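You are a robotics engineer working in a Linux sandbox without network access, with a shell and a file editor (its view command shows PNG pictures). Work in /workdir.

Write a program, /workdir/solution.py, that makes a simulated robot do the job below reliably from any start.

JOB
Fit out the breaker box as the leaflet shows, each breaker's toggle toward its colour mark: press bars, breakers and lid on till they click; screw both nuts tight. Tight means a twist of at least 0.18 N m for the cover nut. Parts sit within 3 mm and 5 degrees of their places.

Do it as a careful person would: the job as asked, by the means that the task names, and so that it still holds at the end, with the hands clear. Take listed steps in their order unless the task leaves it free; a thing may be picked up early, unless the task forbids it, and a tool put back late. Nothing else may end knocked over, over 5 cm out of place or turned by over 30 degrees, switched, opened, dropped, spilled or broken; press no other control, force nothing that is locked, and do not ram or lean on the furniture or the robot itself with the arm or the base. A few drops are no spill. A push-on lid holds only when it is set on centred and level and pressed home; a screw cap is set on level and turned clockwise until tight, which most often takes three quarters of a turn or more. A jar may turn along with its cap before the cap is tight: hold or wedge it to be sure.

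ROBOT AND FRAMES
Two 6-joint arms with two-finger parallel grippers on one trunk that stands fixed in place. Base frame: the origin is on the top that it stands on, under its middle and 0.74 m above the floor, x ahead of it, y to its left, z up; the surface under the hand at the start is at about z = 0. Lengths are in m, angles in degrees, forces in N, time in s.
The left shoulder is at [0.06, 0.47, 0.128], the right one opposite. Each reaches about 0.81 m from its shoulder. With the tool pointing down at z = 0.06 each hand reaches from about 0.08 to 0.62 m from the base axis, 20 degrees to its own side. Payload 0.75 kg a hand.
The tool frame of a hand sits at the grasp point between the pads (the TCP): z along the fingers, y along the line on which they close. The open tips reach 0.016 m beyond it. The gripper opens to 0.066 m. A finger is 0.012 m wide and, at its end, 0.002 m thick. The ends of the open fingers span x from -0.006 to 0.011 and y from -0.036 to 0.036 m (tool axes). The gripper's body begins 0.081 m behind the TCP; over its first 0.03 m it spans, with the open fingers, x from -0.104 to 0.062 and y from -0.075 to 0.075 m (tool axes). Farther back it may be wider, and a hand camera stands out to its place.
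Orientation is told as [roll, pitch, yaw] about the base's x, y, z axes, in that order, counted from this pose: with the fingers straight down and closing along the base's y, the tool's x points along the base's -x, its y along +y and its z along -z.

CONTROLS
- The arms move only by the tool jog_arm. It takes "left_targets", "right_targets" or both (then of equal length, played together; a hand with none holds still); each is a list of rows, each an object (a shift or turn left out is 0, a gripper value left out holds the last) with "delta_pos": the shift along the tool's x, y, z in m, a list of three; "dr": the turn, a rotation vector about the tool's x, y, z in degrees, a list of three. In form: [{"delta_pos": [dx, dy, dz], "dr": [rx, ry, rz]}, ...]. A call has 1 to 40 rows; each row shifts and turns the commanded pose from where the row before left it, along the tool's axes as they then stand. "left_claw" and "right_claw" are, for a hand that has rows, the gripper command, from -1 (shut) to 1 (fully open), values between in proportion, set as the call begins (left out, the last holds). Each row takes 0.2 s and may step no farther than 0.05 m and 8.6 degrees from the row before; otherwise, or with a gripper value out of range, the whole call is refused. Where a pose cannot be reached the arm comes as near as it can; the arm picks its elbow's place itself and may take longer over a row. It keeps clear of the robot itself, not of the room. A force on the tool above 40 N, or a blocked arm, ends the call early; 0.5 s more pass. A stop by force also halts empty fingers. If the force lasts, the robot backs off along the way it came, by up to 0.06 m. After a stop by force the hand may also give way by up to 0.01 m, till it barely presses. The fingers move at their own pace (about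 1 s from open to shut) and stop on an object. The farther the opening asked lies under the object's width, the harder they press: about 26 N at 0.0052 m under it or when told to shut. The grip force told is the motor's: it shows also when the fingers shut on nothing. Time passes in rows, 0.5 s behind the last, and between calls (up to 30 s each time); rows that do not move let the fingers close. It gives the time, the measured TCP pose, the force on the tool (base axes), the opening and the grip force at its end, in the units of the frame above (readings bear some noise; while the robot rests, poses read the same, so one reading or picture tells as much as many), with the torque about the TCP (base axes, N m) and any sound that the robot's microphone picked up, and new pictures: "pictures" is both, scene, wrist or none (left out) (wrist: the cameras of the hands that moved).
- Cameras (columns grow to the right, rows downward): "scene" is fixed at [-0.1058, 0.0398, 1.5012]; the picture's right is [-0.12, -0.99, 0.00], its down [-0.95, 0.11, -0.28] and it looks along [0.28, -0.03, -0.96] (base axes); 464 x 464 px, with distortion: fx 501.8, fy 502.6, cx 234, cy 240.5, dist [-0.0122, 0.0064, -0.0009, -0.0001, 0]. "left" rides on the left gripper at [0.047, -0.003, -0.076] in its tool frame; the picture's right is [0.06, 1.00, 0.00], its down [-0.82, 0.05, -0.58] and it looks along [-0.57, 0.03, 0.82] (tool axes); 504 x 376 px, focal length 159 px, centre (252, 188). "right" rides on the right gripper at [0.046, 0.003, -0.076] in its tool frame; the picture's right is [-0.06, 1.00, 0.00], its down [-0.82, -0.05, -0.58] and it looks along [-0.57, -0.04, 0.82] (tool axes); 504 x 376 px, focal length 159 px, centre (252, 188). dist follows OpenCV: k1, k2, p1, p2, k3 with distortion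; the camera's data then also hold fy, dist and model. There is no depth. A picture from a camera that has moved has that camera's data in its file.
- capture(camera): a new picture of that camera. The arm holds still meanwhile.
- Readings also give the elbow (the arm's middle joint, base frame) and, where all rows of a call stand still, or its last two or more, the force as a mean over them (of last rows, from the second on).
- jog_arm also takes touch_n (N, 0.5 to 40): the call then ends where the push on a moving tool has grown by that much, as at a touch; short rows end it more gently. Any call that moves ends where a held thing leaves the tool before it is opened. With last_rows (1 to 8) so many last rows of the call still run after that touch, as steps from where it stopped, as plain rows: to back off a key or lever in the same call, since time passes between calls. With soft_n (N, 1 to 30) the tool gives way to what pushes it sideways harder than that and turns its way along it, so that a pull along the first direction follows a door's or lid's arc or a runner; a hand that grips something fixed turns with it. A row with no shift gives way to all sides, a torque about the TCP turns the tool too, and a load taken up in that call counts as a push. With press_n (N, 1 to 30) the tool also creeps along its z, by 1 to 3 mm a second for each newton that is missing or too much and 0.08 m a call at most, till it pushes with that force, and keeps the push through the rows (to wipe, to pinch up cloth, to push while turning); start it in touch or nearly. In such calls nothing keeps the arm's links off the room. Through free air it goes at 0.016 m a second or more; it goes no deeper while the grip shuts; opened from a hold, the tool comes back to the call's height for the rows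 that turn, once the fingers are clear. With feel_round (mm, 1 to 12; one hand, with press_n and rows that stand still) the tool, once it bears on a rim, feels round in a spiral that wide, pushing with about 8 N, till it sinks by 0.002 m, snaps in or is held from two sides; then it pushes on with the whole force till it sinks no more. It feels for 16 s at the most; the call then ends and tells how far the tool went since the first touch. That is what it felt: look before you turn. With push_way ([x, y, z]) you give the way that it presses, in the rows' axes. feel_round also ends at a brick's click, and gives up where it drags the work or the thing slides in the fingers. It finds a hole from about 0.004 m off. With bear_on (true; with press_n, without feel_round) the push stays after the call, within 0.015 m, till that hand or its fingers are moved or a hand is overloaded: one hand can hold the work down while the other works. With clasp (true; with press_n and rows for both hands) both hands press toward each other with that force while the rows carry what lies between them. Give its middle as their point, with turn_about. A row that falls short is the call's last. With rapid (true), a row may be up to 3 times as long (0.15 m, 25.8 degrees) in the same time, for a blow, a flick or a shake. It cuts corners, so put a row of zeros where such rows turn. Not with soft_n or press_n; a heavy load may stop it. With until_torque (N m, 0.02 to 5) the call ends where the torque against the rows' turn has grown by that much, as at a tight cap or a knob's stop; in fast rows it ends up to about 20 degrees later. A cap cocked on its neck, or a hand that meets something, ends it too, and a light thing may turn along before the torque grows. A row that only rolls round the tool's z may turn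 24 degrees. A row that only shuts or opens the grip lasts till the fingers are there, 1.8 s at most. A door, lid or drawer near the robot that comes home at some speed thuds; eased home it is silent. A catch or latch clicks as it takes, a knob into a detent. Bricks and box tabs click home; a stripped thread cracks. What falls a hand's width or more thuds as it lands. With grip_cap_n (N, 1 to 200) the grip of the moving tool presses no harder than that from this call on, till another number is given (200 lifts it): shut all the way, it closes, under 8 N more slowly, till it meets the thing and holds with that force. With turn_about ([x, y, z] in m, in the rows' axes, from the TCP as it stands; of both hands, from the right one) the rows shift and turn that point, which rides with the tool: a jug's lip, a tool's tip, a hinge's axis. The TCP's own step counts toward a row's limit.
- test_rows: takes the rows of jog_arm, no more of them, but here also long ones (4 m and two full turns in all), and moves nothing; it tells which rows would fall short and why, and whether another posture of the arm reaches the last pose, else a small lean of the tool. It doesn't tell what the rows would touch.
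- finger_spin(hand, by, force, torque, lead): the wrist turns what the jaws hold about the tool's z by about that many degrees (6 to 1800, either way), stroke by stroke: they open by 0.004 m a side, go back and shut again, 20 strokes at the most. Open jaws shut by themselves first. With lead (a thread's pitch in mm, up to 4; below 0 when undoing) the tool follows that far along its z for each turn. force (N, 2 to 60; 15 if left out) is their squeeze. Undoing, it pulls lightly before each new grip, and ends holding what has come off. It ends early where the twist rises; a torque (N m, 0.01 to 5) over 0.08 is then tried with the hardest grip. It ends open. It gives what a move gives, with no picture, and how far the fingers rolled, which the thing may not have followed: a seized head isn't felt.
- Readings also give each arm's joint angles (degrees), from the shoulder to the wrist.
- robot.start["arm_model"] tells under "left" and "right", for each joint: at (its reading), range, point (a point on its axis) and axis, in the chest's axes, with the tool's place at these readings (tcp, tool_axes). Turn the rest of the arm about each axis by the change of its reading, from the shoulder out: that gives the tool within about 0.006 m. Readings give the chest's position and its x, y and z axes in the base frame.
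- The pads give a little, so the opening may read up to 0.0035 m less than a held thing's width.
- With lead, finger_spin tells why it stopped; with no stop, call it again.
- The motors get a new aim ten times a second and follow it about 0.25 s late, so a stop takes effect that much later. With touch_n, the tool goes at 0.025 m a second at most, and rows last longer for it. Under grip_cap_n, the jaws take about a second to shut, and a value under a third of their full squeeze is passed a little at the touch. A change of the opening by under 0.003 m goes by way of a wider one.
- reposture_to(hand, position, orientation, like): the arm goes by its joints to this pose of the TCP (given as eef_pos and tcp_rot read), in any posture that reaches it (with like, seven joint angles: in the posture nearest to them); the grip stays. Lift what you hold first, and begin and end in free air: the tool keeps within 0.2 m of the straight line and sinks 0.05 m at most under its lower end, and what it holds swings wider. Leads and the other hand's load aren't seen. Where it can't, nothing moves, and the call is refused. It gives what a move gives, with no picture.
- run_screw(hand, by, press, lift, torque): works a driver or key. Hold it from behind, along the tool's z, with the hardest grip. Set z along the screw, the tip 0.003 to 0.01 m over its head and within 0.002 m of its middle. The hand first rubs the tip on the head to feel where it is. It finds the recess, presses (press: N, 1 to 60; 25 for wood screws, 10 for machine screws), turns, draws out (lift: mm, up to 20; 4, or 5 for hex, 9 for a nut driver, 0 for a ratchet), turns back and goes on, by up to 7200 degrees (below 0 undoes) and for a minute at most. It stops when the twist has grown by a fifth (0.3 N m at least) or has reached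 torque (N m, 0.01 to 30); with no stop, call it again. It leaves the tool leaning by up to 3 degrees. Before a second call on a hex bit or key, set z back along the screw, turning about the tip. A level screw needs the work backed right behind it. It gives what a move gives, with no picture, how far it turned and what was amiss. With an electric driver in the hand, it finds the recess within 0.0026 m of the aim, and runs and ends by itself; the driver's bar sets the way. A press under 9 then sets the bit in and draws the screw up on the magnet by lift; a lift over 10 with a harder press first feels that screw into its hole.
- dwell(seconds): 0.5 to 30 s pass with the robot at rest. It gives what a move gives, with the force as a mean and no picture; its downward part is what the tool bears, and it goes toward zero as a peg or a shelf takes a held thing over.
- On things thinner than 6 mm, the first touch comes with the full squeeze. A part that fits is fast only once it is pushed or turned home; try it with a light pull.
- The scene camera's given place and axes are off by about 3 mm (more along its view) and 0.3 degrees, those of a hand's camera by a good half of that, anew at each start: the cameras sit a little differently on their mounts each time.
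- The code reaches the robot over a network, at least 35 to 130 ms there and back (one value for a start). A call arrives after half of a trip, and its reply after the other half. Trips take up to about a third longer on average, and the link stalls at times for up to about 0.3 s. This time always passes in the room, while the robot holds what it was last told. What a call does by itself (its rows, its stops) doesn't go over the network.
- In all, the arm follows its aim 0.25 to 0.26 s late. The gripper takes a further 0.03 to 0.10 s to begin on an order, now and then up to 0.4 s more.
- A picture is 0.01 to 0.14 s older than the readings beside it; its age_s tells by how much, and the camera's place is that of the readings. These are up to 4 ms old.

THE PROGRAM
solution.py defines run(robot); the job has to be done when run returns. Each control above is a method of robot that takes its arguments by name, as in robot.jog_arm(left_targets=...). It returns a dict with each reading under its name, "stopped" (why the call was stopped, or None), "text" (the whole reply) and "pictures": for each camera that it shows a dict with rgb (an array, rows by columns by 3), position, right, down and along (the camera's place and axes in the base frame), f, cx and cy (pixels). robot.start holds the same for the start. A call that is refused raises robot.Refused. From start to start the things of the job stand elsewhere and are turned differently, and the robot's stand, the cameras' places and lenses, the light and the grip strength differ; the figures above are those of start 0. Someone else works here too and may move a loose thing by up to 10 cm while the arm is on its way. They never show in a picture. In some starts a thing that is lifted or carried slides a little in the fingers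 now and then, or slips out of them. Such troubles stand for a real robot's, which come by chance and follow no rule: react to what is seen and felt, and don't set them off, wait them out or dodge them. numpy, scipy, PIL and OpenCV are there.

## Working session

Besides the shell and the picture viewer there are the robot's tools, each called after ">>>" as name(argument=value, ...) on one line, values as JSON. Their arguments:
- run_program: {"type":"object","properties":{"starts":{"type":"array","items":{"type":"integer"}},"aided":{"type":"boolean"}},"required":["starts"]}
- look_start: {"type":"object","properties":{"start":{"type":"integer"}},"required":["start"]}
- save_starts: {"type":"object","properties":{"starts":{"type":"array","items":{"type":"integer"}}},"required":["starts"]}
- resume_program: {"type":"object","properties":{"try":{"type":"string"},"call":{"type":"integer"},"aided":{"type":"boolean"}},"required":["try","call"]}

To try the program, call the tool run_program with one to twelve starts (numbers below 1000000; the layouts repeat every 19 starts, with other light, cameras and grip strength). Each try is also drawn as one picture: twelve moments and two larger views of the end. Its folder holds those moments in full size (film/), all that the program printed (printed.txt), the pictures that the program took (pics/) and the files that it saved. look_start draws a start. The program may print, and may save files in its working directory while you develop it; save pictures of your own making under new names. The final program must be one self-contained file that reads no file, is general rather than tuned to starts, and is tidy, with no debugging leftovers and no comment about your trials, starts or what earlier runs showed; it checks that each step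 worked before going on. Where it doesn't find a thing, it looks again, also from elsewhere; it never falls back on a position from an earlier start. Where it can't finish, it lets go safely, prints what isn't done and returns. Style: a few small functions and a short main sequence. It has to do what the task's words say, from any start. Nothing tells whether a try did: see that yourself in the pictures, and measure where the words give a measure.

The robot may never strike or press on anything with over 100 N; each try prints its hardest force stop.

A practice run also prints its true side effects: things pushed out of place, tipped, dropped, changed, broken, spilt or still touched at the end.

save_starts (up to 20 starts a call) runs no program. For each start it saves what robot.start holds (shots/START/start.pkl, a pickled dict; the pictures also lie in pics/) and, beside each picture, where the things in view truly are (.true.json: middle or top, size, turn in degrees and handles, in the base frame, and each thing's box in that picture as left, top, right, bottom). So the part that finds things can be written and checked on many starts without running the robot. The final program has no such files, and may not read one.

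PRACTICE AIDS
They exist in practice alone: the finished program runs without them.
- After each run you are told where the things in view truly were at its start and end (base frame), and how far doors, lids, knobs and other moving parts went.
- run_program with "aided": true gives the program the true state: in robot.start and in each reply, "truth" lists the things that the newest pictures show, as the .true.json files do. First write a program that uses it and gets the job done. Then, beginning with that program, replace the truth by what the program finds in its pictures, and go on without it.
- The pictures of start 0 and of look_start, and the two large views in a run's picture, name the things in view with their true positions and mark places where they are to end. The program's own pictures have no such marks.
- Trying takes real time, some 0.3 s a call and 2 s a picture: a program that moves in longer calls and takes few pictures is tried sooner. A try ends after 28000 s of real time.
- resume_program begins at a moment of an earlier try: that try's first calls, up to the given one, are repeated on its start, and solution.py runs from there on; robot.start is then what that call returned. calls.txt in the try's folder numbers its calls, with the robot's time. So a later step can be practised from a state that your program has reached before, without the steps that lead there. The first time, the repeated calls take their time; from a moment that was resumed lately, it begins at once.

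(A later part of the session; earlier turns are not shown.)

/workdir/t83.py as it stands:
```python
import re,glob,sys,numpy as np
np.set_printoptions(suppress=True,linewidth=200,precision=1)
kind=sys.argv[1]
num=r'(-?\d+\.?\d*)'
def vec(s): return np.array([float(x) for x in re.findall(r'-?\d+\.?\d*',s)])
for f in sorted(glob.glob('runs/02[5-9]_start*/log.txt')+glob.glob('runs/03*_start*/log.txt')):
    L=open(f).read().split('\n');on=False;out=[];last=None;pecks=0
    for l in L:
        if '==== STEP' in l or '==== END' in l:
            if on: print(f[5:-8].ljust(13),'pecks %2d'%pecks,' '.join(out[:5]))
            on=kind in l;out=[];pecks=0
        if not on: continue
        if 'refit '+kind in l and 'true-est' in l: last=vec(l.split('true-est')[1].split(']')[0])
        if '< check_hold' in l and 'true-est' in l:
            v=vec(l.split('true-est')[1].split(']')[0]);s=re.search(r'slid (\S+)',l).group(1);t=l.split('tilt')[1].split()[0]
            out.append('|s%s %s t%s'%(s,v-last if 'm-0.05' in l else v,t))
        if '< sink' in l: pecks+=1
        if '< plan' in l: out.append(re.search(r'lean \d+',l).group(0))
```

```bash
cd /workdir; python3 t83.py comb | grep 030 | cut -c1-200; python3 t83.py lid | grep 030 | cut -c1-200; ls runs | tail -15
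```

```text
030_start100  pecks  1 lean 10 |s0.2 [-0.2 -1.  -0.5] t0 |s0.0 [3. 1. 0.] t0 |s0.0 [2.6 0.8 0.3] t0
030_start101  pecks  1 lean 10 |s0.1 [ 0.5  0.4 -0.1] t0 |s0.0 [4.1 1.8 0.6] t0 |s0.0 [3.7 1.6 0.3] t0
030_start102  pecks  1 lean 25 |s0.4 [ 0.7 -1.2 -1. ] t0 |s0.0 [-6.8  3.7  2. ] t1 |s0.0 [-6.7  3.2  2.6] t1
030_start103  pecks  3 lean 10 |s0.1 [-0.3 -0.3  0.1] t0 |s0.0 [ 6.6  0.6 -2.9] t1 |s0.0 [ 6.3  0.8 -2.8] t1 |s0.0 [ 6.5  1.3 -2.4] t0
030_start104  pecks  1 lean 20 |s0.2 [ 1.1 -0.3 -0.6] t1 |s0.0 [ 2.6 -3.1  0.7] t0 |s0.0 [ 2.8 -3.6  0.3] t0
030_start105  pecks  1 lean 20 |s0.1 [-0.3 -0.3 -1.1] t0 |s0.0 [-3.9 -0.3  1.4] t1 |s0.0 [-3.9 -0.5  2. ] t2
030_start106  pecks  1 lean 25 |s0.1 [-0.1  0.7  0.2] t1 |s0.0 [-1.5 -1.1  0.3] t1 |s0.0 [-1.3 -0.5  0.8] t0
030_start107  pecks  1 lean 25 |s0.3 [ 0.2 -0.3  0.3] t1 |s0.0 [-4.6 -4.3  0.9] t1 |s0.0 [-4.1 -4.2  1.1] t0
030_start108  pecks  1 lean 5 |s0.2 [-0.4 -0.3 -0.4] t0 |s0.0 [6.1 4.  0.4] t1 |s0.0 [6.1 3.7 0.3] t1
030_start109  pecks  1 lean 25 |s0.5 [ 0.8  0.3 -0.6] t1 |s0.0 [-4.9  3.3  1. ] t0 |s0.0 [-4.9  3.8  1.1] t0
030_start97   pecks  2 lean 25 |s0.2 [ 0.9  0.  -0.6] t1 |s0.0 [ 5.5 -0.7 -1.7] t0 |s0.0 [ 5.9 -0.3 -1. ] t0 |s0.0 [ 5.8 -1.  -1.5] t1
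030_start98   pecks  1 lean 25 |s0.1 [0.3 0.8 0.5] t1 |s0.0 [ 0.2 -4.7 -0.3] t0 |s0.0 [ 0.7 -5.   0.2] t1
030_start100  pecks  1 lean 0 |s0.1 [-1.2  0.4 -0.9] t1 |s0.0 [-0.   1.1 -0.5] t0 |s0.0 [ 0.2  0.7 -0.7] t0
030_start101  pecks  3 lean 0 |s0.1 [ 0.5  0.2 -0.2] t1 |s0.0 [ 2.7  2.7 -0.6] t0 |s0.0 [ 2.4  2.6 -0.3] t0 |s0.0 [ 2.4  2.4 -0.2] t0
030_start102  pecks  1 lean 5 |s0.3 [ 0.3  0.3 -0.5] t1 |s0.0 [-7.1  4.1 -0.8] t0 |s0.0 [-7.5  4.1 -0.8] t0
030_start103  pecks  3 lean 0 |s0.3 [-0.1  0.4 -1. ] t1 |s0.0 [ 3.9  1.6 -0.5] t0 |s0.0 [ 4.   1.6 -1. ] t0 |s0.1 [ 4.3  1.4 -0.7] t0
030_start104  pecks  2 lean 5 |s0.0 [-0.6 -0.1 -0.9] t0 |s0.0 [ 1.4 -3.7 -1.3] t0 |s0.0 [ 1.1 -3.  -0.4] t0 |s0.0 [ 1.1 -3.2 -0.5] t0
030_start105  pecks  1 lean 0 |s0.2 [ 0.4  0.2 -0.8] t1 |s0.0 [-5.  -0.4 -0.4] t1 |s0.0 [-5.6  0.2 -0.2] t0
030_start106  pecks  1 lean 5 |s0.3 [-0.5  0.   0.1] t0 |s0.0 [-1.4 -0.1 -1.3] t0 |s0.0 [-2.  -0.5 -1.1] t0
030_start107  pecks  2 lean 5 |s0.4 [ 0.  -0.2  0.3] t1 |s0.0 [-5.5 -4.  -1. ] t0 |s0.0 [-5.7 -4.1 -1. ] t0 |s0.0 [-5.8 -4.1 -0.8] t0
030_start108  pecks  2 lean 0 |s0.3 [-0.4  0.1 -0.2] t0 |s0.0 [ 3.8  3.2 -0.4] t1 |s0.0 [ 4.1  3.5 -0.2] t0 |s0.0 [ 3.4  3.8 -0.1] t0
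030_start109  pecks  2 lean 15 |s0.1 [ 1.2 -0.2 -0.2] t0 |s0.0 [-6.7  3.5 -1.1] t0 |s0.0 [-6.1  3.8 -0.3] t0 |s0.0 [-6.7  3.4 -0.7] t0
030_start97   pecks  1 lean 5 |s0.2 [ 0.3  0.  -1.1] t0 |s0.0 [ 2.5  1.6 -0.5] t0 |s0.0 [ 2.7  1.8 -0.3] t0
030_start98   pecks  1 lean 0 |s0.2 [-0.2  0.2 -0.5] t0 |s0.0 [-1.7 -4.1 -1.3] t1 |s0.0 [-1.6 -3.7 -0.9] t1
029_start95
029_start96
029_start99
030_start100
030_start101
030_start102
030_start103
030_start104
030_start105
030_start106
030_start107
030_start108
030_start109
030_start97
030_start98
```

```bash
cd /workdir; cat src/h_job.py
```

```text
# ---------------------------------------------------------------- choosing how to move a part

Move = collections.namedtuple("Move", "cost thing arm grip start end final")


def stances(bench, thing, T, holds, taking):
    """For each arm and grip, the cost at which they take or leave the thing at T, and its pose as turned for that."""
    bodies, rise = bench.obstacles(thing), 0.035 if taking else thing.kind.shape.high[2] + 0.012
    poses, costs = [T @ turn(z=yaw) for yaw in thing.kind.turns], {}
    for arm, grip in holds:
        points = grip.taking if taking else grip.leaving
        cost = [stance_cost(arm, P @ grip.tool, points, bodies, rise) + bench.reluctance(P @ grip.tool) for P in poses]
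        if min(cost) < np.inf:
            costs[arm, grip] = min(cost) + grip.cost / 2, poses[np.argmin(cost)]
    return costs


def easiest(thing, starts, ends, final):
    moves = [Move(starts[hold][0] + ends[hold][0], thing, *hold, starts[hold][1], ends[hold][1], final)
             for hold in starts if hold in ends]
    return min(moves, key=lambda move: move.cost, default=Move(np.inf, thing, *[None] * 5))


def by_way_of(bench, thing, rest, holds, ends):
    """Like ends, but for leaving the thing at a free spot from which it is taken on to one of those ends."""
    costs = {}
    for spot in bench.free_spots(thing, rest):
        there = stances(bench, thing, spot, holds, True)
        onward = 1.5 + easiest(thing, there, ends, False).cost
        costs.update({hold: (cost + onward, T) for hold, (cost, T) in there.items() if cost + onward < costs.get(hold, [np.inf])[0]})
    return costs


def plan(bench, kind, goal):
    """The easiest move that takes a part to its goal, or else to a free spot from which the rest is easier."""
    things = [thing for thing in bench.loose(kind) if bench.at_box(thing.pose, 0.0)] or bench.loose(kind)
    if not things:
        raise Mishap(f"no {kind.name} is to be seen")
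    for thing in things:
        thing.pose = bench.propped(kind, thing.pose)
    holds = list(itertools.product(bench.arms, kind.grips))
    upright = [(arm, grip) for arm, grip in holds if grip.tool[2, 2] < -0.85]  # from the side, a nut's place is hard to judge
    ends = stances(bench, things[0], goal, upright if kind is NUT else holds, False)
    starts = {thing: stances(bench, thing, thing.pose, holds, True) for thing in things}
    moves = [easiest(thing, starts[thing], ends, True) for thing in starts if thing.pose[2, 2] > 0.8]
    if not any(move.cost < 4 + ends[move.arm, move.grip][0] < 9 for move in moves if move.arm):
        thing = max(starts, key=lambda thing: len(starts[thing]))
        rests = [HERE]
        if thing.pose[2, 2] <= 0.8 and kind.fallen is not None:
            rests.append(max(either_way(kind, kind.fallen), key=lambda T: T[2, :3] @ thing.pose[2, :3]))
        for rest in rests:
            ends = by_way_of(bench, thing, rest, dict.fromkeys([*starts[thing], *ends] if len(rests) == 1 else holds), ends)
            moves.append(easiest(thing, starts[thing], ends, False))
    best = min(moves, key=lambda move: move.cost)
    if best.cost == np.inf:
        for thing in things:
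            bench.strike_off(thing)
        raise Mishap(f"there is no way to take the {kind.name} to its place")
    return best


# ---------------------------------------------------------------- taking a part and letting it go

SEATED = 2.4 * MM  # a thing that is no higher over its aim has got there


def rise(arm, *heights):
    arm.follow([arm.within_reach(raised(arm.tool(), height * MM), 0.597) for height in heights])


def refit(bench, view, thing, prior):
    """Find a thing where it is expected; it is taken to lie flat unless the picture clearly says otherwise."""
    shape, bodies = thing.kind.shape, bench.bodies(thing)
    fit, others = max(((best_fit(view, shape, [thing.pose], prior, others), others) for others in (bodies, bodies + [(SHADOW, HERE)])),
                      key=lambda pair: pair[0].score)
    if fit.pose[2, 2] > 0.995:
        level = shift(*fit.pose[:2, 3], thing.pose[2, 3]) @ turn(z=heading(fit.pose))
        flat = Fit(view, [(shape, HERE)], level, spread((1.5, 1.5, 0.8), (0.4, 0.4, 2)), others, FINE)
        fit = flat if flat.score > fit.score - 0.04 else fit
    if fit.score > (0.16 if thing.kind in BARS else 0.2) and hue_error(view, shape, fit.pose, others) < 0.25:
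        thing.pose = fit.pose
        return fit.score
    return 0.0


def inspect(bench, arm, thing):
    """Look closely at a thing and its neighbours before reaching in between them."""
    view = arm.look()
    score = refit(bench, view, thing, spread(4, 4))
    if not score:
        bench.strike_off(thing)
        bench.setbacks.append(arm.tool())
        raise Mishap(f"the {thing.kind.name} is not where it was")
    for T in either_way(thing.kind, thing.pose)[1:]:
        if best_fit(view, thing.kind.shape, [T], spread(1, 1), bench.bodies(thing)).score > score + 0.02:
            thing.pose = T
            return False
    for other in bench.things:
        if other is not thing and not other.step and apart(other.pose, thing.pose)[0] < 0.07:
            refit(bench, view, other, spread(3, 3))
    return True


def check_hold(bench, arm, view, margin):
    """See how the thing lies in the hand now; gives how far it has slid. A new hold must fit better by margin."""
    others, across, pads = bench.bodies(arm.load), arm.tool()[:3, 1], shift(*place(arm.tool(), PAD))
    axes, held = np.kron(np.eye(2), np.c_[np.cross(across, UP), across, UP]), inv(pads) @ arm.load.pose
    same, swung, lower = (
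        Fit(view, [(arm.load.kind.shape, held)], pads, axes @ spread((aside, 0.6, down), (0.6, tilt, 0.6)) @ axes.T, others, passes)
        for aside, down, tilt, passes in ((0.05, 0.05, 0.1, FINE), (0.6, 0.6, 2.5, FINE), (2.5, 8.0, 2.0, COARSE_TO_FINE)))
    before, fit = arm.hold, lower if lower.score > swung.score + 0.07 and lower.pose[2, 3] < same.pose[2, 3] else swung
    if fit.score > max(0.22, same.score + margin):
        arm.hold = inv(arm.tool()) @ fit.pose @ held
    return np.linalg.norm(place(arm.hold @ inv(before), PAD) - PAD)


def pick_up(bench, move):
    """Take the thing; False if a close look shows that the move has to be planned anew."""
    arm, thing, grip = move.arm, move.thing, move.grip
    thing.pose, others = move.start, bench.obstacles(thing)
    overs = [arm.within_reach(raised(thing.pose @ grip.tool, height)) for height in (0.05, 0.07, 0.09)]
    bench.go(arm, max(overs, key=lambda T: clearance(place(T, grip.taking), others, 0.012)), grip.opening)
    if not inspect(bench, arm, thing):
        return False
    if clearance(place(thing.pose @ grip.tool, grip.taking), [body for body in bench.bodies(thing) if body[0] not in SUPPORTS]) < 0:
        return False
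    for height in (arm.tool()[2, 3] - (thing.pose @ grip.tool)[2, 3], 0.022):
        over = arm.within_reach(raised(thing.pose @ grip.tool, height), 0.597)
        arm.move(over, 0.012)
    arm.settle(over, 1.2 * MM, 2)
    if not refit(bench, arm.look(), thing, spread(1.5, 1.5)):
        bench.strike_off(thing)
        raise Mishap(f"the {thing.kind.name} is not where it was")
    T = thing.pose @ grip.tool
    arm.follow(line(arm.tool(), raised(T, 0.015), 0.004, 3) + line(raised(T, 0.015), raised(T, 0.004), 0.006, 3))
    if arm.tool()[2, 3] > T[2, 3] + MM:
        arm.move(T, 0.003)
    arm.grip(0)
    aside = step_between(inv(grip.tool), inv(arm.tool()) @ thing.pose) * [1, 0, 1, 0, 1, 0]
    thing.home = thing.pose
    arm.load, arm.hold, arm.width = thing, nudged(inv(grip.tool), aside), grip.width
    rise(arm, 0, 3, 7, 11, 16, 25, 37, 50)
    if check_hold(bench, arm, arm.look(), -0.05) > 7 * MM:
        raise Mishap(f"the {thing.kind.name} has slid in the fingers")
    return True


def let_go(arm, gap):
    thing, arm.load = arm.load, None
    thing.pose = arm.tool() @ arm.hold
    arm.grip(gap)
    if arm.gap > gap + MM:  # the fingers have slipped down round something wider
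        arm.grip(arm.gap + 3 * MM)
    rise(arm, 3, 8, 15, 25, 40)


def sink(bench, arm, aim, latches=False):
    """Lower the thing in short stages till it clicks or comes to a stand; gives its height over the aim."""
    def height():
        return (arm.tool() @ arm.hold)[2, 3] - aim[2, 3]

    def snapped():
        return latches and "snap" in bench.clicks(since)

    since = len(bench.sounds)
    while True:
        lower = max(height() - 7 * MM, -MM)
        T = arm.carrying(raised(aim, lower))
        arm.follow(line(arm.tool(), T, 0.0015, 3), 1, touching=True)
        if height() > lower + 3 * MM and not snapped():
            arm.follow([T] * 2, 1, pushes=[3, 4], touching=True)
        for pushes in ([5, 9, 12], [15, 18]):
            if latches and height() < SEATED and not snapped():
                arm.follow([T] * len(pushes), 1, pushes=pushes, touching=True)
        if snapped() and height() < 12 * MM:
            return 0.0
        if height() < SEATED or height() > lower + 3 * MM:
            return max(height(), SEATED * latches)


def set_down(bench, arm, spot):
    bench.go(arm, arm.carrying(raised(spot, 0.035)))
    if arm.load.kind is COMB:  # it stands only in the slots of its holder
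        with contextlib.suppress(Mishap):
            feel_in(bench, arm, Step(COMB, (0, 0, 0), 9), spot)
    else:
        arm.move(arm.carrying(raised(spot, 0.013)), 0.008)
        if sink(bench, arm, raised(spot, -2 * MM)) > 0.012 and spot is not arm.load.home:
            bench.setbacks.append(arm.tool())
            raise Mishap(f"the {arm.load.kind.name} cannot be set down there")
    arm.relax()
    let_go(arm, arm.width + 0.01)


# ---------------------------------------------------------------- putting a part in and making it fast

# Where to feel for an opening, one try after the other: x and y in mm, yaw in degrees.
PECKS = [(0, 0, 0), (0, 0, 0), (0.9, 0, 0), (-0.9, 0, 0), (0, 1, 0), (0, -1, 0), (0.3, 2, 0.4), (-0.3, -2, -0.4),
         (1.5, -1, 0), (-1.5, 1, 0), (1.5, 1, -0.3), (-1.5, -1, 0.3), (0, -2.8, 0), (0, 2.8, 0), (0, 4, 0), (0, -4, 0)]


def take_aim(bench, arm, margin):
    """Sight the box, and see whether the thing has slid in the fingers."""
    view = arm.look()
    bench.sight_box(arm, view)
    check_hold(bench, arm, view, margin)


def feel_in(bench, arm, step, goal):
    """Set the thing into its place; where it is held up, lift it a little and try beside. True if it has clicked."""
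    height, latches = step.rim, step.kind.button is not None
    for count, (x, y, yaw) in enumerate(PECKS):
        aim = shift(x * MM, y * MM + step.aside) @ goal @ turn(z=yaw)
        over = arm.carrying(raised(aim, height + 0.0035))
        arm.move(over, 0.004)
        arm.settle(over, 0.8 * MM if step.aside else 0.5 * MM, 4)
        height = sink(bench, arm, aim, latches)
        if height < SEATED or (height < step.rim / 2 and count > 1 and not step.lane):
            return latches and height < SEATED
        arm.relax()
        arm.move(arm.carrying(raised(aim, height + 0.007)), 0.004)
        if count % 3 == 0:
            take_aim(bench, arm, 0.07)
        height = min(height, step.rim)
    bench.setbacks.append(arm.tool())
    raise Mishap(f"the {step.kind.name} does not go in")


def insert(bench, arm, step, goal):
    """Put the thing in; one that clicks is let go under pressure, so that the fingers do not pry it out again."""
    thing, lane = arm.load, shift(y=step.lane) @ goal
    over = raised(lane, step.kind.shape.high[2] + 0.012)
    bench.go(arm, arm.carrying(over))
    take_aim(bench, arm, 0.045)
    arm.settle(arm.carrying(raised(over, -0.004)), MM, 3)
    arm.move(arm.carrying(raised(lane, step.rim + 0.009)), 0.007)
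    take_aim(bench, arm, 0.12)
    thing.clicked = feel_in(bench, arm, step, goal)
    if not thing.clicked or step.kind in BARS:  # under pressure the fingers would slip down round a bar's socket
        arm.relax()
    thing.step = step
    try:
        let_go(arm, arm.width + 5 * MM)
    finally:
        thing.pose = goal


def put_in(bench, step):
    """Fetch a part, by way of a free spot if need be, and put it in."""
    goal = bench.box @ step.seat
    for _ in range(5):
        move = plan(bench, step.kind, goal)
        if move.final and move.thing.kind is COVER:  # it will hide the box, so the arm learns that place beforehand
            bench.go(move.arm, raised(move.end @ move.grip.tool, 0.05), FULL_GAP)
            bench.sight_box(move.arm, move.arm.look())
        if pick_up(bench, move):
            if move.final:
                return insert(bench, move.arm, step, move.end)
            set_down(bench, move.arm, move.end)
    raise Mishap(f"the {step.kind.name} cannot be taken as it has to be")


def look_at_seat(bench, arm, thing, play=0.0, within=3 * MM):
    """The pose at which a thing is seen in its place, or up to play below; one that is elsewhere counts as loose."""
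    step, thing.step, seat = thing.step, None, raised(thing.pose, -play / 2)
    for _ in range(3):
        view = arm.look()
        if thing.kind is not COVER:
            bench.sight_box(arm, view)
        fit = best_fit(view, thing.kind.shape, [seat], spread((2, 2, 2 + play / 4 / MM), 1.5), bench.bodies(thing))
        error = np.abs(step_between(seat, fit.pose))
        if fit.score > 0.2 and (error < np.r_[within, within, 2.5 * MM + play / 2, np.radians([5] * 3)]).all():
            thing.step = step
            return fit.pose
        bench.go(arm, arm.within_reach(raised(arm.tool(), 0.01) @ turn(z=-40 * np.sign(arm.q[5])) @ shift(-0.01)))
    thing.pose = fit.pose
    raise Mishap(f"the {thing.kind.name} does not sit in its place")


def press(bench, thing, harder):
    """Press a part down with the shut fingertips, with growing force till it clicks; gives the clicks."""
    point, bodies = place(thing.pose, MM * np.array(thing.kind.button)), bench.obstacles(thing)
    ways = [(arm, shift(*point) @ turn(x=lean) @ turn(z=yaw) @ DOWN @ shift(*-TIP))
            for arm in bench.arms for yaw in (0, 180) for lean in range(-30, 31, 6)]
    costs = [stance_cost(arm, T, hand_points(0), bodies, 0.03) + (arm is not bench.busy) + 20 * abs(T[1, 2]) for arm, T in ways]
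    if min(costs) == np.inf:
        return []
    arm, T = ways[np.argmin(costs)]
    bench.go(arm, raised(T, 0.028), FULL_GAP / 2)
    if not bench.sight_box(arm, arm.look()):
        raise Mishap("the box is not where it was")
    arm.move(raised(T, 0.018), 0.004, gap=0)
    arm.settle(raised(T, 0.014), 1.2 * MM, 3)
    arm.move(raised(T, 0.007), 0.004)
    since = len(bench.sounds)
    for push in (3, 6 + harder) if thing.step.lane else (12, 18 + harder):
        if "snap" not in bench.clicks(since):
            arm.nod(T[2, 3], push)
    arm.nod(T[2, 3] + 0.012)
    arm.move(raised(T, 0.028), 0.008)
    return bench.clicks(since)


def make_fast(bench, thing):
    """While a latch is open, press the parts that have one: first those nearest to the last work or the last pop."""
    def nearest(to):
        return sorted((other for other in ([thing] if thing.kind is LID else bench.things) if other.step and other.kind.button),
                      key=lambda other: apart(other.pose, to.pose)[0] * (1 if other.step.lane else 5))

    presses = 0
    for harder in (0, 4, 8):
        suspects = nearest(thing)
        if suspects[0] is thing and thing.clicked:
            suspects.append(suspects.pop(0))
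        while suspects and bench.open_latches() > 0 and presses < 50:
            suspect, presses = suspects.pop(0), presses + 1
            if "pop" in press(bench, suspect, harder):
                suspects = list(dict.fromkeys(nearest(suspect)[:3] + suspects))
    if bench.open_latches() > 0:
        if thing.kind.button:
            bench.go(bench.busy, bench.busy.within_reach(raised(thing.pose, thing.kind.shape.high[2] + 0.05) @ DOWN), FULL_GAP)
            look_at_seat(bench, bench.busy, thing, within=1.4 * MM)
        print(f"Not done: a latch near the {thing.kind.name} has not been heard to take.")
        bench.miscount += bench.open_latches()


STROKE, NUT_GAP = 310, 0.04


def run_down(arm):
    """Turn a nut quickly; True if it comes to bear on the cover."""
    return "torque" in (arm.roll(STROKE, 23, touching=True, until_torque=0.15) or "")


def tighten(arm):
    """Turn a nut in small steps and read the twist; True if it withstands well over 0.18 N m twice running."""
    withstood, twists = 0.0, [0.0]
    while withstood < 0.35 and len(twists) < 20:
        arm.roll(3, 3, touching=True)
        twists.append(arm.reply[arm.name + "_torque"][2])
        withstood = max(withstood, min(twists[-2:]))
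    return withstood > 0.26


def twist(arm, T, stroke):
    """Grip a nut at T, make one clockwise stroke, and turn back with the fingers open; gives the stroke's result."""
    arm.settle(T, 1.2 * MM, 2, 1.5)
    for _ in range(3):
        if arm.tool()[2, 3] > T[2, 3] + 1.5 * MM:
            arm.move(T, 0.003)
    arm.grip(0)
    result = abs(arm.gap - 0.023) < 0.003 and stroke(arm)
    if abs(arm.gap - 0.023) >= 0.003:
        raise Mishap("the fingers have no hold on the nut")
    arm.grip(NUT_GAP)
    arm.roll(-STROKE / 2 - np.degrees(arm.q[5]), 23)
    return result


def screw_down(bench, nut):
    """Turn a nut till it withstands a twist well above the one asked for; False if a latch lets go before that."""
    arm = min(bench.arms, key=lambda arm: arm.stretch(nut.pose))
    T = shift(*nut.pose[:3, 3] + (25 * MM - NUT_RUN) * UP) @ DOWN
    T = T @ turn(z=-STROKE / 2 - np.degrees(arm.joints(T)[5]))
    bench.go(arm, raised(T, 0.03), FULL_GAP)
    T = shift(*look_at_seat(bench, arm, nut, NUT_RUN)[:2, 3] - nut.pose[:2, 3]) @ T
    bench.go(arm, raised(T, 0.022), NUT_GAP)
    arm.settle(raised(T, 0.017), 0.7 * MM, 3)
    arm.move(T, 0.005)
    for _ in range(16):
        tight = twist(arm, T @ shift(-1.5 * MM), run_down) and twist(arm, T @ shift(-3.5 * MM), tighten)
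        if tight or bench.open_latches() > 0:
            break
    else:
        raise Mishap("the nut does not get tight")
    arm.move(raised(T, 0.03), 0.008)
    arm.grip(FULL_GAP)
    if tight and look_at_seat(bench, arm, nut, NUT_RUN, 8 * MM)[2, 3] > nut.pose[2, 3] - NUT_RUN / 2:
        raise Mishap("the nut is stuck above the cover")
    return tight


def fit_part(bench, step):
    """Put a part in, unless it is in already, and make it fast."""
    if not any(thing.step is step for thing in bench.things):
        put_in(bench, step)
    thing = next(thing for thing in bench.things if thing.step is step)
    if step.kind is NUT:
        while not screw_down(bench, thing):
            make_fast(bench, thing)
        thing.pose = raised(bench.box @ step.seat, -NUT_RUN)
    elif not step.kind.button:
        bench.busy.grip(FULL_GAP)
        look_at_seat(bench, bench.busy, thing)
    make_fast(bench, thing)


# ---------------------------------------------------------------- the job

def get_clear(bench):
    """Put down what is still held and take the hand away; gives the point where it was."""
    arm = bench.busy or bench.arms[0]
    point, thing = arm.tool()[:3, 3], arm.load
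    if thing and arm.holds():
        set_down(bench, arm, thing.home)
    else:
        if thing:
            bench.things.remove(thing)
            bench.spilt |= bench.at_box(arm.tool(), 0.06)
        arm.load = None
        arm.grip(arm.gap + 0.006)
        rise(arm, 3, 8, 15, 25, 40, 60)
    return point


def do_step(bench, step):
    bench.setbacks.clear()
    for attempt in range(12):
        try:
            if attempt:
                bench.take_stock(get_clear(bench))
            return fit_part(bench, step)
        except Mishap as mishap:
            print(f"Mishap: {mishap}.")
    raise Mishap(f"the {step.kind.name} could not be fitted")


def run(robot):
    bench, steps = Bench(robot), list(STEPS)
    try:
        bench.find_box()
        for arm in bench.arms:
            bench.calibrate(arm)
        bench.take_stock()
        while steps:
            do_step(bench, steps[0])
            steps.pop(0)
    except (Mishap, robot.Refused) as mishap:
        print(f"Stopped: {mishap}. Not done: {', '.join(step.kind.name for step in steps)}.")
        with contextlib.suppress(Mishap, robot.Refused):
            get_clear(bench)
    with contextlib.suppress(Mishap, robot.Refused):
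        bench.park()
```

```bash
cd /workdir; cat hooks.py; cat build.py; python3 t90.py | tail -15
```

```text
# ---- dev hooks
import pickle,time,traceback,os,sys
np.set_printoptions(suppress=True,linewidth=250,precision=2)
_L=open('log.txt','a',buffering=1);_S=dict(n=0,clock=0.,depth=0,truth=[],looks=[],bench=None,pic=0,t0=time.process_time())
def log(*a):
    _L.write('[%d %.0f] '%(_S['n'],_S['clock'])+' '*_S['depth']+' '.join(map(str,a))+'\n')
_print=print
def print(*a): log('PRINT',*a);_print('[%d]'%_S['n'],*a)
_NAMES={'earth terminal bar':BARS[0],'neutral terminal bar':BARS[1],'main breaker block':MAIN,'twenty amp breaker':BREAKERS[BLUE],'ten amp breaker':BREAKERS[RED],'sixteen amp breaker':BREAKERS[YELLOW],'busbar comb':COMB,'breaker box cover':COVER,'cover nut':NUT,'window lid':LID}
def _f(s): return '%s %s'%((s[:3]*1e3).round(1),np.degrees(s[3:]).round(1))
def _p(T): return '%s yaw %.1f tilt %.1f'%((T[:3,3]*1e3).round(1),heading(T),np.degrees(np.arccos(np.clip(abs(T[2,2]),0,1))))
def _tr(th):
    c=place(th.pose,[0,0,th.kind.shape.high[2]/2]);L=[t for t in _S['truth'] if _NAMES.get(t['name']) is th.kind]
    if not L: return ''
    t=min(L,key=lambda t:np.linalg.norm(c-t['centre']));return '| true-est %s yaw %.0f tilt %.0f'%(((t['centre']-c)*1e3).round(1),(t['yaw']+90+180)%360-180,t['tilt'])
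def _snap(b):
    sh={id(v):k for k,v in globals().items() if isinstance(v,Shape)}
    return dict(spilt=b.spilt,sounds=list(b.sounds),miscount=b.miscount,box=b.box,surveys=b.surveys,busy=b.busy and b.busy.name,fixed=[(sh[id(s)],T) for s,T in b.fixed],
      things=[{**t.__dict__,'kind':KINDS.index(t.kind),'step':t.step and STEPS.index(t.step)} for t in b.things],
      arms=[{**{k:v for k,v in a.__dict__.items() if k not in('robot','sounds','reply')},'load':a.load and b.things.index(a.load)} for a in b.arms],n=_S['n'],clock=_S['clock'])
def _restore(b,d):
    b.spilt=d.get("spilt",False)
    b.sounds[:]=d.get('sounds',['snap']*sum(t['step'] is not None and KINDS[t['kind']].button is not None for t in d['things']));b.miscount=d.get('miscount',0);b.box,b.surveys=d['box'],d['surveys'];b.fixed=[(globals()[k],T) for k,T in d['fixed']];b.things=[]
    for t in d['things']:
        th=Thing(KINDS[t['kind']],t['pose']);th.__dict__.update({**t,'kind':th.kind,'step':None if t['step'] is None else STEPS[t['step']]});b.things.append(th)
    for a,s in zip(b.arms,d['arms']): a.__dict__.update({**s,'load':None if s['load'] is None else b.things[s['load']]})
    b.busy=next((a for a in b.arms if a.name==d['busy']),None)
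class _Proxy:
    def __init__(s,r): s.r=r;s.start=r.start;s.Refused=r.Refused
    def __getattr__(s,name):
        def call(**k):
            if _S['clock']>_S.get('cap',2000): raise RuntimeError('dev cap')
            if _S['clock']-_S.get('tstep',0)>700: _S['tstep']=_S['clock'];raise TimeoutError('dev step cap')
            _S['n']+=1;r=getattr(s.r,name)(**k);_S['clock']=r.get('clock',_S['clock'])
            if r.get('truth'): _S['truth']=r['truth']
            if name=='capture': _S['pic']+=1
            else:
                h='left' if 'left_targets' in k or k.get('hand')=='left' else 'right'
                log('.',name[:3],h[0],len(k.get(h+'_targets',[])),{a:b for a,b in k.items() if 'targets' not in a} or '',(np.array(r[h+'_eef_pos'])*1e3).round(1),'F',np.array(r[h+'_ft_force']).round(0),'Tz',r[h+'_torque'][2],'gap %.1f'%(r[h+'_finger_gap']*1e3),*(['HEARD',r['heard']] if r.get('heard') else []),*(['STOPPED',r['stopped']] if r.get('stopped') else []))
            return r
        return call
def _wrap(owner,name,pre=None,post=None):
    f=owner[name] if isinstance(owner,dict) else getattr(owner,name)
    def g(*a,**k):
        if pre is not False: log('>',name,pre(*a,**k) if pre else '')
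        _S['depth']+=1;t=time.process_time()
        try: r=f(*a,**k)
        except Mishap as e: log('!!',name,e);raise
        finally: _S['depth']-=1
        if post: log('<',name,post(r,*a,**k),'cpu %.1f'%(time.process_time()-t))
        return r
    if isinstance(owner,dict): owner[name]=g
    else: setattr(owner,name,g)
_fi=Fit.__init__
def _fit(s,*a,**k): _fi(s,*a,**k);_S['fit']=s
Fit.__init__=_fit
_bi=Bench.__init__
def _binit(s,*a): _bi(s,*a);_S['bench']=s
Bench.__init__=_binit
_look=Arm.look
def _lk(s):
    v=_look(s);_S['looks'].append(dict(_snap(_S['bench']),pic=_S['pic'],arm=s.name,pose=v.pose,truth=_S['truth']));log('look pic',_S['pic'],s.name,_p(s.tool()));return v
Arm.look=_lk
_G=globals();_M=[]
_jog=Arm.jog
def _jg(s,commands,touching=False,**k):
    m=dict(n=_S['n']+1,arm=s.name,q0=s.q,play0=s.play,strain0=s.strain,cmd=np.array([joints_for(s.shoulder,c) for c in commands[-3:]]),rows=len(commands),touch=touching,load=s.load and s.load.kind.name,goal=_S.pop('goal',None),by=sys._getframe(2).f_code.co_name)
    try: return _jog(s,commands,touching,**k)
    finally: m['q1']=s.q;m['stop']=s.reply['stopped'];_M.append(m)
Arm.jog=_jg
_ca=Arm.commands_along
def _cal(s,poses,pushes): _S['goal']=s.joints(poses[-1]);return _ca(s,poses,pushes)
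Arm.commands_along=_cal
def _stock(r,b,*a): return 'missing %s\n'%[k.name for k in KINDS if b.missing(k)]+'\n'.join('      STOCK %s %s %s'%(t.kind.name,_p(t.pose),_tr(t)) for t in b.things if not t.step)
_idf=identify
def identify(v,m,kind,g,o):
    r=_idf(v,m,kind,g,o)
    if r[0]>.1: log('ident',kind.name,'%.2f'%r[0],_p(r[1]))
    return r
_wrap(Bench,'find_box',None,lambda r,b:_p(b.box))
_wrap(Bench,'calibrate',None,lambda r,b,a:'')
_sb=Bench.sight_box
def _sight(b,arm,view):
    T=arm.tool();r=_sb(b,arm,view);log('sight',r,'%.2f n%d'%(_S['fit'].score,_S['fit'].count),_f(step_between(T,arm.tool())));return r
Bench.sight_box=_sight
_wrap(Bench,'take_stock',lambda b,near=None:near,_stock)
_wrap(Bench,'search',False,lambda r,b,v:[k.name for k in KINDS if b.missing(k)])
_wrap(Arm,'settle',False,lambda r,a,T,*x,**k:'%s %s'%(r,_f(step_between(T,a.tool()))))
_wrap(_G,'plan',False,lambda m,*a:'%s %s cost %.1f lean %.0f w %.0f final %s from %s to %s'%(m.thing.kind.name,m.arm.name,m.cost,np.degrees(np.arccos(-m.grip.tool[2,2])),m.grip.width*1e3,m.final,_p(m.start),_p(m.end)))
_rf=refit
def refit(b,v,th,prior):
    T=th.pose;r=_rf(b,v,th,prior);log('refit',th.kind.name,'%.2f (%.2f)'%(r,_S['fit'].score),_f(step_between(T,th.pose)),_tr(th));return r
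_wrap(_G,'check_hold',False,lambda r,b,a,v,m:'m%.2f slid %.1f far %.2f %s'%(m,r*1e3,_S['fit'].score,(b.bodies(),_tr(a.load))[1]))
_wrap(_G,'pick_up',None,lambda r,*a:r)
_wrap(_G,'sink',False,lambda r,b,a,aim,*x:'h %.1f off %s'%(r*1e3,_f(step_between(aim,a.tool()@a.hold))))
_wrap(_G,'insert',None,lambda r,*a:r)
_wrap(_G,'look_at_seat',None,lambda T,b,a,th,*x,**k:'%.2f %s %s'%(_S['fit'].score,_f(step_between(th.pose,T)),_tr(th)))
_wrap(_G,'twist',False,lambda r,*a:r)
for _k in('set_down','let_go','take_aim','get_clear','screw_down'): _wrap(_G,_k)
_wrap(_G,'press',lambda b,t,p:'%s y%.0f push %d'%(t.kind.name,t.step.seat[1,3]*1e3,p))
_tg=tighten
def tighten(s):
    def yaw():
        s.robot.capture(camera=s.name);L=[t for t in _S['truth'] if t['name']=='cover nut']
        return min(L,key=lambda t:np.linalg.norm(s.tool()[:3,3]-t['centre']))['yaw'] if L else None
    out=[];ro=s.roll;y0=yaw();q0=s.q[5]
    def roll(*a,**k): r=ro(*a,**k);out.append('%.2f/%.1f'%(s.reply[s.name+'_torque'][2],s.gap*1e3));return r
    s.roll=roll
    try: r=_tg(s)
    finally: del s.roll
    log('PROBE',r,y0,yaw(),'q6 %.0f'%np.degrees(s.q[5]-q0),*out);return r
_ins=insert
def insert(b,arm,step,goal):
    k=STEPS.index(step)
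    if k in _S.get('drops',()):
        _S['drops'].remove(k);P=b.route(arm,arm.carrying(raised(shift(y=step.lane)@goal,step.kind.shape.high[2]+.012)));u=_S['rng'].random();n=int(u*len(P))
        if n: arm.follow(P[:n])
        log('DROP',step.kind.name,'at %.2f'%u,_p(arm.tool()@arm.hold));load,arm.load=arm.load,None
        arm.follow(P[n:n+2],gap=arm.width+.005,touching=True);arm.grip(0);arm.load=load
        raise Mishap('test drop')
    return _ins(b,arm,step,goal)
_ds=do_step
def do_step(b,step):
    k=STEPS.index(step);_S['tstep']=_S['clock'];log('==== STEP',k,step.kind.name,'open',b.open_latches(),'cpu %.0f'%(time.process_time()-_S['t0']));pickle.dump(_snap(b),open('ck%d.pkl'%k,'wb'))
    try: _ds(b,step)
    except (Mishap,TimeoutError) as e:
        if 'drops' not in _S: raise
        print('SKIP',k,e)
        with contextlib.suppress(Mishap): get_clear(b)
_run=run
def run(robot):
    try:
        if os.path.exists('/workdir/resume.txt'):
            f,*rest=open('/workdir/resume.txt').read().split();d=pickle.load(open(f,'rb'));k=int(f.split('ck')[-1][:-4]);_S['n']=d['n']
            Bench.find_box=lambda b:_restore(b,d);Bench.calibrate=lambda b,a:None;ts=Bench.take_stock
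            def once(b,*a): Bench.take_stock=ts
            Bench.take_stock=once;ds=_G['do_step'];last=int(rest[0]) if rest else 99
            _G['do_step']=lambda b,s:ds(b,s) if k<=STEPS.index(s)<=last else None
        if os.path.exists('/workdir/drops.txt'):
            seed,*odds=map(float,open('/workdir/drops.txt').read().split());_S['cap']=3500
            _S['rng']=np.random.default_rng(int(seed+np.sum(robot.start['pictures']['scene']['position'])*1e4)%100000);_S['drops']=[k for k,p in enumerate(odds) if _S['rng'].random()<p];log('DROPS',_S['drops'])
        _run(_Proxy(robot));log('==== END cpu %.0f'%(time.process_time()-_S['t0']))
    except Exception:
        log('CRASH',traceback.format_exc());_print(traceback.format_exc()[-600:])
    finally: pickle.dump(_S['looks'],open('looks.pkl','wb'));pickle.dump(_M,open('moves.pkl','wb'))
import glob,sys
s=''.join(open(f).read() for f in ['src/%s.py'%n for n in 'a_geom b_solid c_vision c2_search d_shapes e_arm f_plan g_bench h_job'.split()])
open('core.py','w').write(s)
open('solution.py','w').write(s+(''.join('\n\n'+open(f).read() for f in sys.argv[1:])))
print(len(s.splitlines()),'lines')
cover 58 Fz pct [ 2.  6.  8.  9. 13.] move in grip [0.3 0.8 1.3] err [0.3 0.6 0.8]
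nut 120 Fz pct [ 1.   5.5  7.   8.1 11. ] move in grip [0.5 1.3 3.8] err [0.4 1.2 2. ]
lid 55 Fz pct [ 5.  10.  14.  15.2 20. ] move in grip [0.8 1.4 1.9] err [0.4 1.4 2.8]
[[ 0.   3.   3.   4.   5.   5.   5.   6.   6.   6.   6.   6.   7.   7.   8.   8.   9.   9.   9.   9.   9.   9.   9.  10.  10.  10.  10.  10.  10.  10.  11.  11.  11.  11.  12.  12.  12.  12.  13.
  13.  14.  14.  14.  14.  14.  14.  14.  14.  14.  16.  17.  17.  17.  18.  20. ]
 [39.3 37.8 36.  35.8 34.4 37.5 37.  36.6 36.  36.8 38.7 37.6 36.5 36.1 37.5 36.3 36.  36.9 37.4 36.4 36.8 36.8 38.1 36.9 36.9 36.9 35.5 36.9 36.  34.4 37.2 38.8 34.3 36.  36.9 36.9 36.9 35.9 36.8
  36.5 36.5 36.  36.  36.2 36.  35.9 36.2 36.1 38.2 35.9 36.  35.8 35.9 36.  36.1]
 [ 0.7  1.6  1.4  1.4  0.8  1.7  1.3  0.5  1.5  0.6  0.4  1.4  1.4  0.   1.6  0.7  0.4  0.4  0.4  0.4  0.8  0.9  0.6  0.7  0.4  1.   1.3  1.1  1.   0.1  1.   0.1  1.2  0.5  0.9  0.2  1.4  0.3  0.6
   0.9  1.3  0.2  1.9  0.3  0.8  0.7  0.4  0.9  0.9  0.6  1.1  0.4  1.3  0.4  1.2]
 [ 0.   1.   0.   0.9  0.6  1.4  1.4  0.9  0.8  0.1  1.1  2.8  0.6  0.4  0.6  0.2  0.4  0.3  0.1  0.8  0.2  0.6  0.6  0.3  0.8  0.2  0.2  0.6  0.   1.7  1.4  2.1  0.1  0.4  0.3  0.4  0.2  0.1  0.3
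   0.7  0.3  0.6  1.5  0.3  0.2  0.9  0.1  0.3  0.2  0.1  0.   0.1  0.4  0.3  0. ]
 [25.   0.   0.   0.  25.  10.   0.   0.   0.   5.  25.  10.   0.   0.  10.   0.   0.   0.   5.   5.   0.   5.   0.   5.  10.   0.   0.   5.   0.  25.  10.  25.  25.   0.   5.   5.  10.   0.   5.
   0.   5.   0.   0.   0.   0.   0.   0.   0.   5.   0.   0.   0.   0.   0.   0. ]
 [-0.   0.4  0.2 -0.3  0.7 -1.1  0.8 -0.5  0.2 -2.2  0.1  0.6  0.2  0.6 -0.5 -0.2 -0.2  0.6  0.4 -0.5 -0.  -0.3  0.9 -2.1 -1.2 -0.3 -2.  -0.3  0.9  0.6 -0.8 -0.1  0.8 -0.1 -0.1  3.7 -0.2 -0.2 -0.2
   0.   0.2  0.2  0.8  0.6 -0.4  1.3  0.8  0.4  0.7  0.4  1.   0.8  0.5  0.6  1. ]]
```

```bash
cd /workdir; for d in runs/030_start*; do echo -n "$d "; grep -h "until_torque" $d/log.txt | grep -v STOPPED | sed 's/.*Tz \([-0-9.]*\).*/\1/' | tr '\n' ' '; echo; done; grep -l -i crack runs/030_start*/log.txt; grep -h PRINT runs/030_start*/log.txt | cut -c1-120
```

```text
runs/030_start100 0.09 0.05 0.05 0.03 0.01 0.05 0.22 0.04 0.05 0.05 0.04 0.0 0.01 0.16 
runs/030_start101 0.05 -0.03 -0.01 0.01 0.05 0.03 0.15 0.02 -0.02 0.05 -0.01 0.03 0.07 0.16 
runs/030_start102 0.06 0.04 0.03 0.05 0.03 0.02 0.02 0.05 0.04 0.01 0.06 0.05 
runs/030_start103 0.04 -0.02 0.05 0.08 0.06 0.02 0.05 0.03 0.03 0.04 0.07 0.01 
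runs/030_start104 -0.01 0.04 0.0 0.04 0.04 0.06 0.05 0.05 0.04 0.02 0.0 0.05 0.03 0.02 0.19 
runs/030_start105 0.03 0.0 0.05 0.06 0.03 0.03 0.17 0.06 0.04 0.04 0.08 0.06 0.05 0.27 
runs/030_start106 0.05 0.03 -0.03 0.02 0.06 0.03 0.02 -0.01 0.02 0.03 0.06 0.05 
runs/030_start107 0.02 0.0 0.04 0.03 0.04 0.0 0.22 0.04 0.04 0.02 0.02 0.04 0.04 0.19 
runs/030_start108 0.02 0.08 0.08 0.0 0.04 0.05 0.12 0.03 0.06 0.07 0.02 -0.01 0.05 0.12 
runs/030_start109 0.03 0.03 0.06 0.03 0.02 0.04 0.07 0.03 0.06 0.04 0.04 0.09 -0.01 0.22 
runs/030_start97 0.03 0.01 0.05 0.06 0.05 0.04 0.12 0.01 0.0 0.07 0.04 0.06 0.0 
runs/030_start98 0.05 0.05 0.03 -0.01 0.04 0.05 0.17 0.02 -0.01 -0.01 0.06 0.02 0.01 
[474 783] PRINT Mishap: the cover is no longer held as it was.
[250 406] PRINT Mishap: the blue breaker has slid in the fingers.
[282 454] PRINT Mishap: the blue breaker has slid in the fingers.
[269 444] PRINT Mishap: the yellow breaker is no longer held as it was.
```

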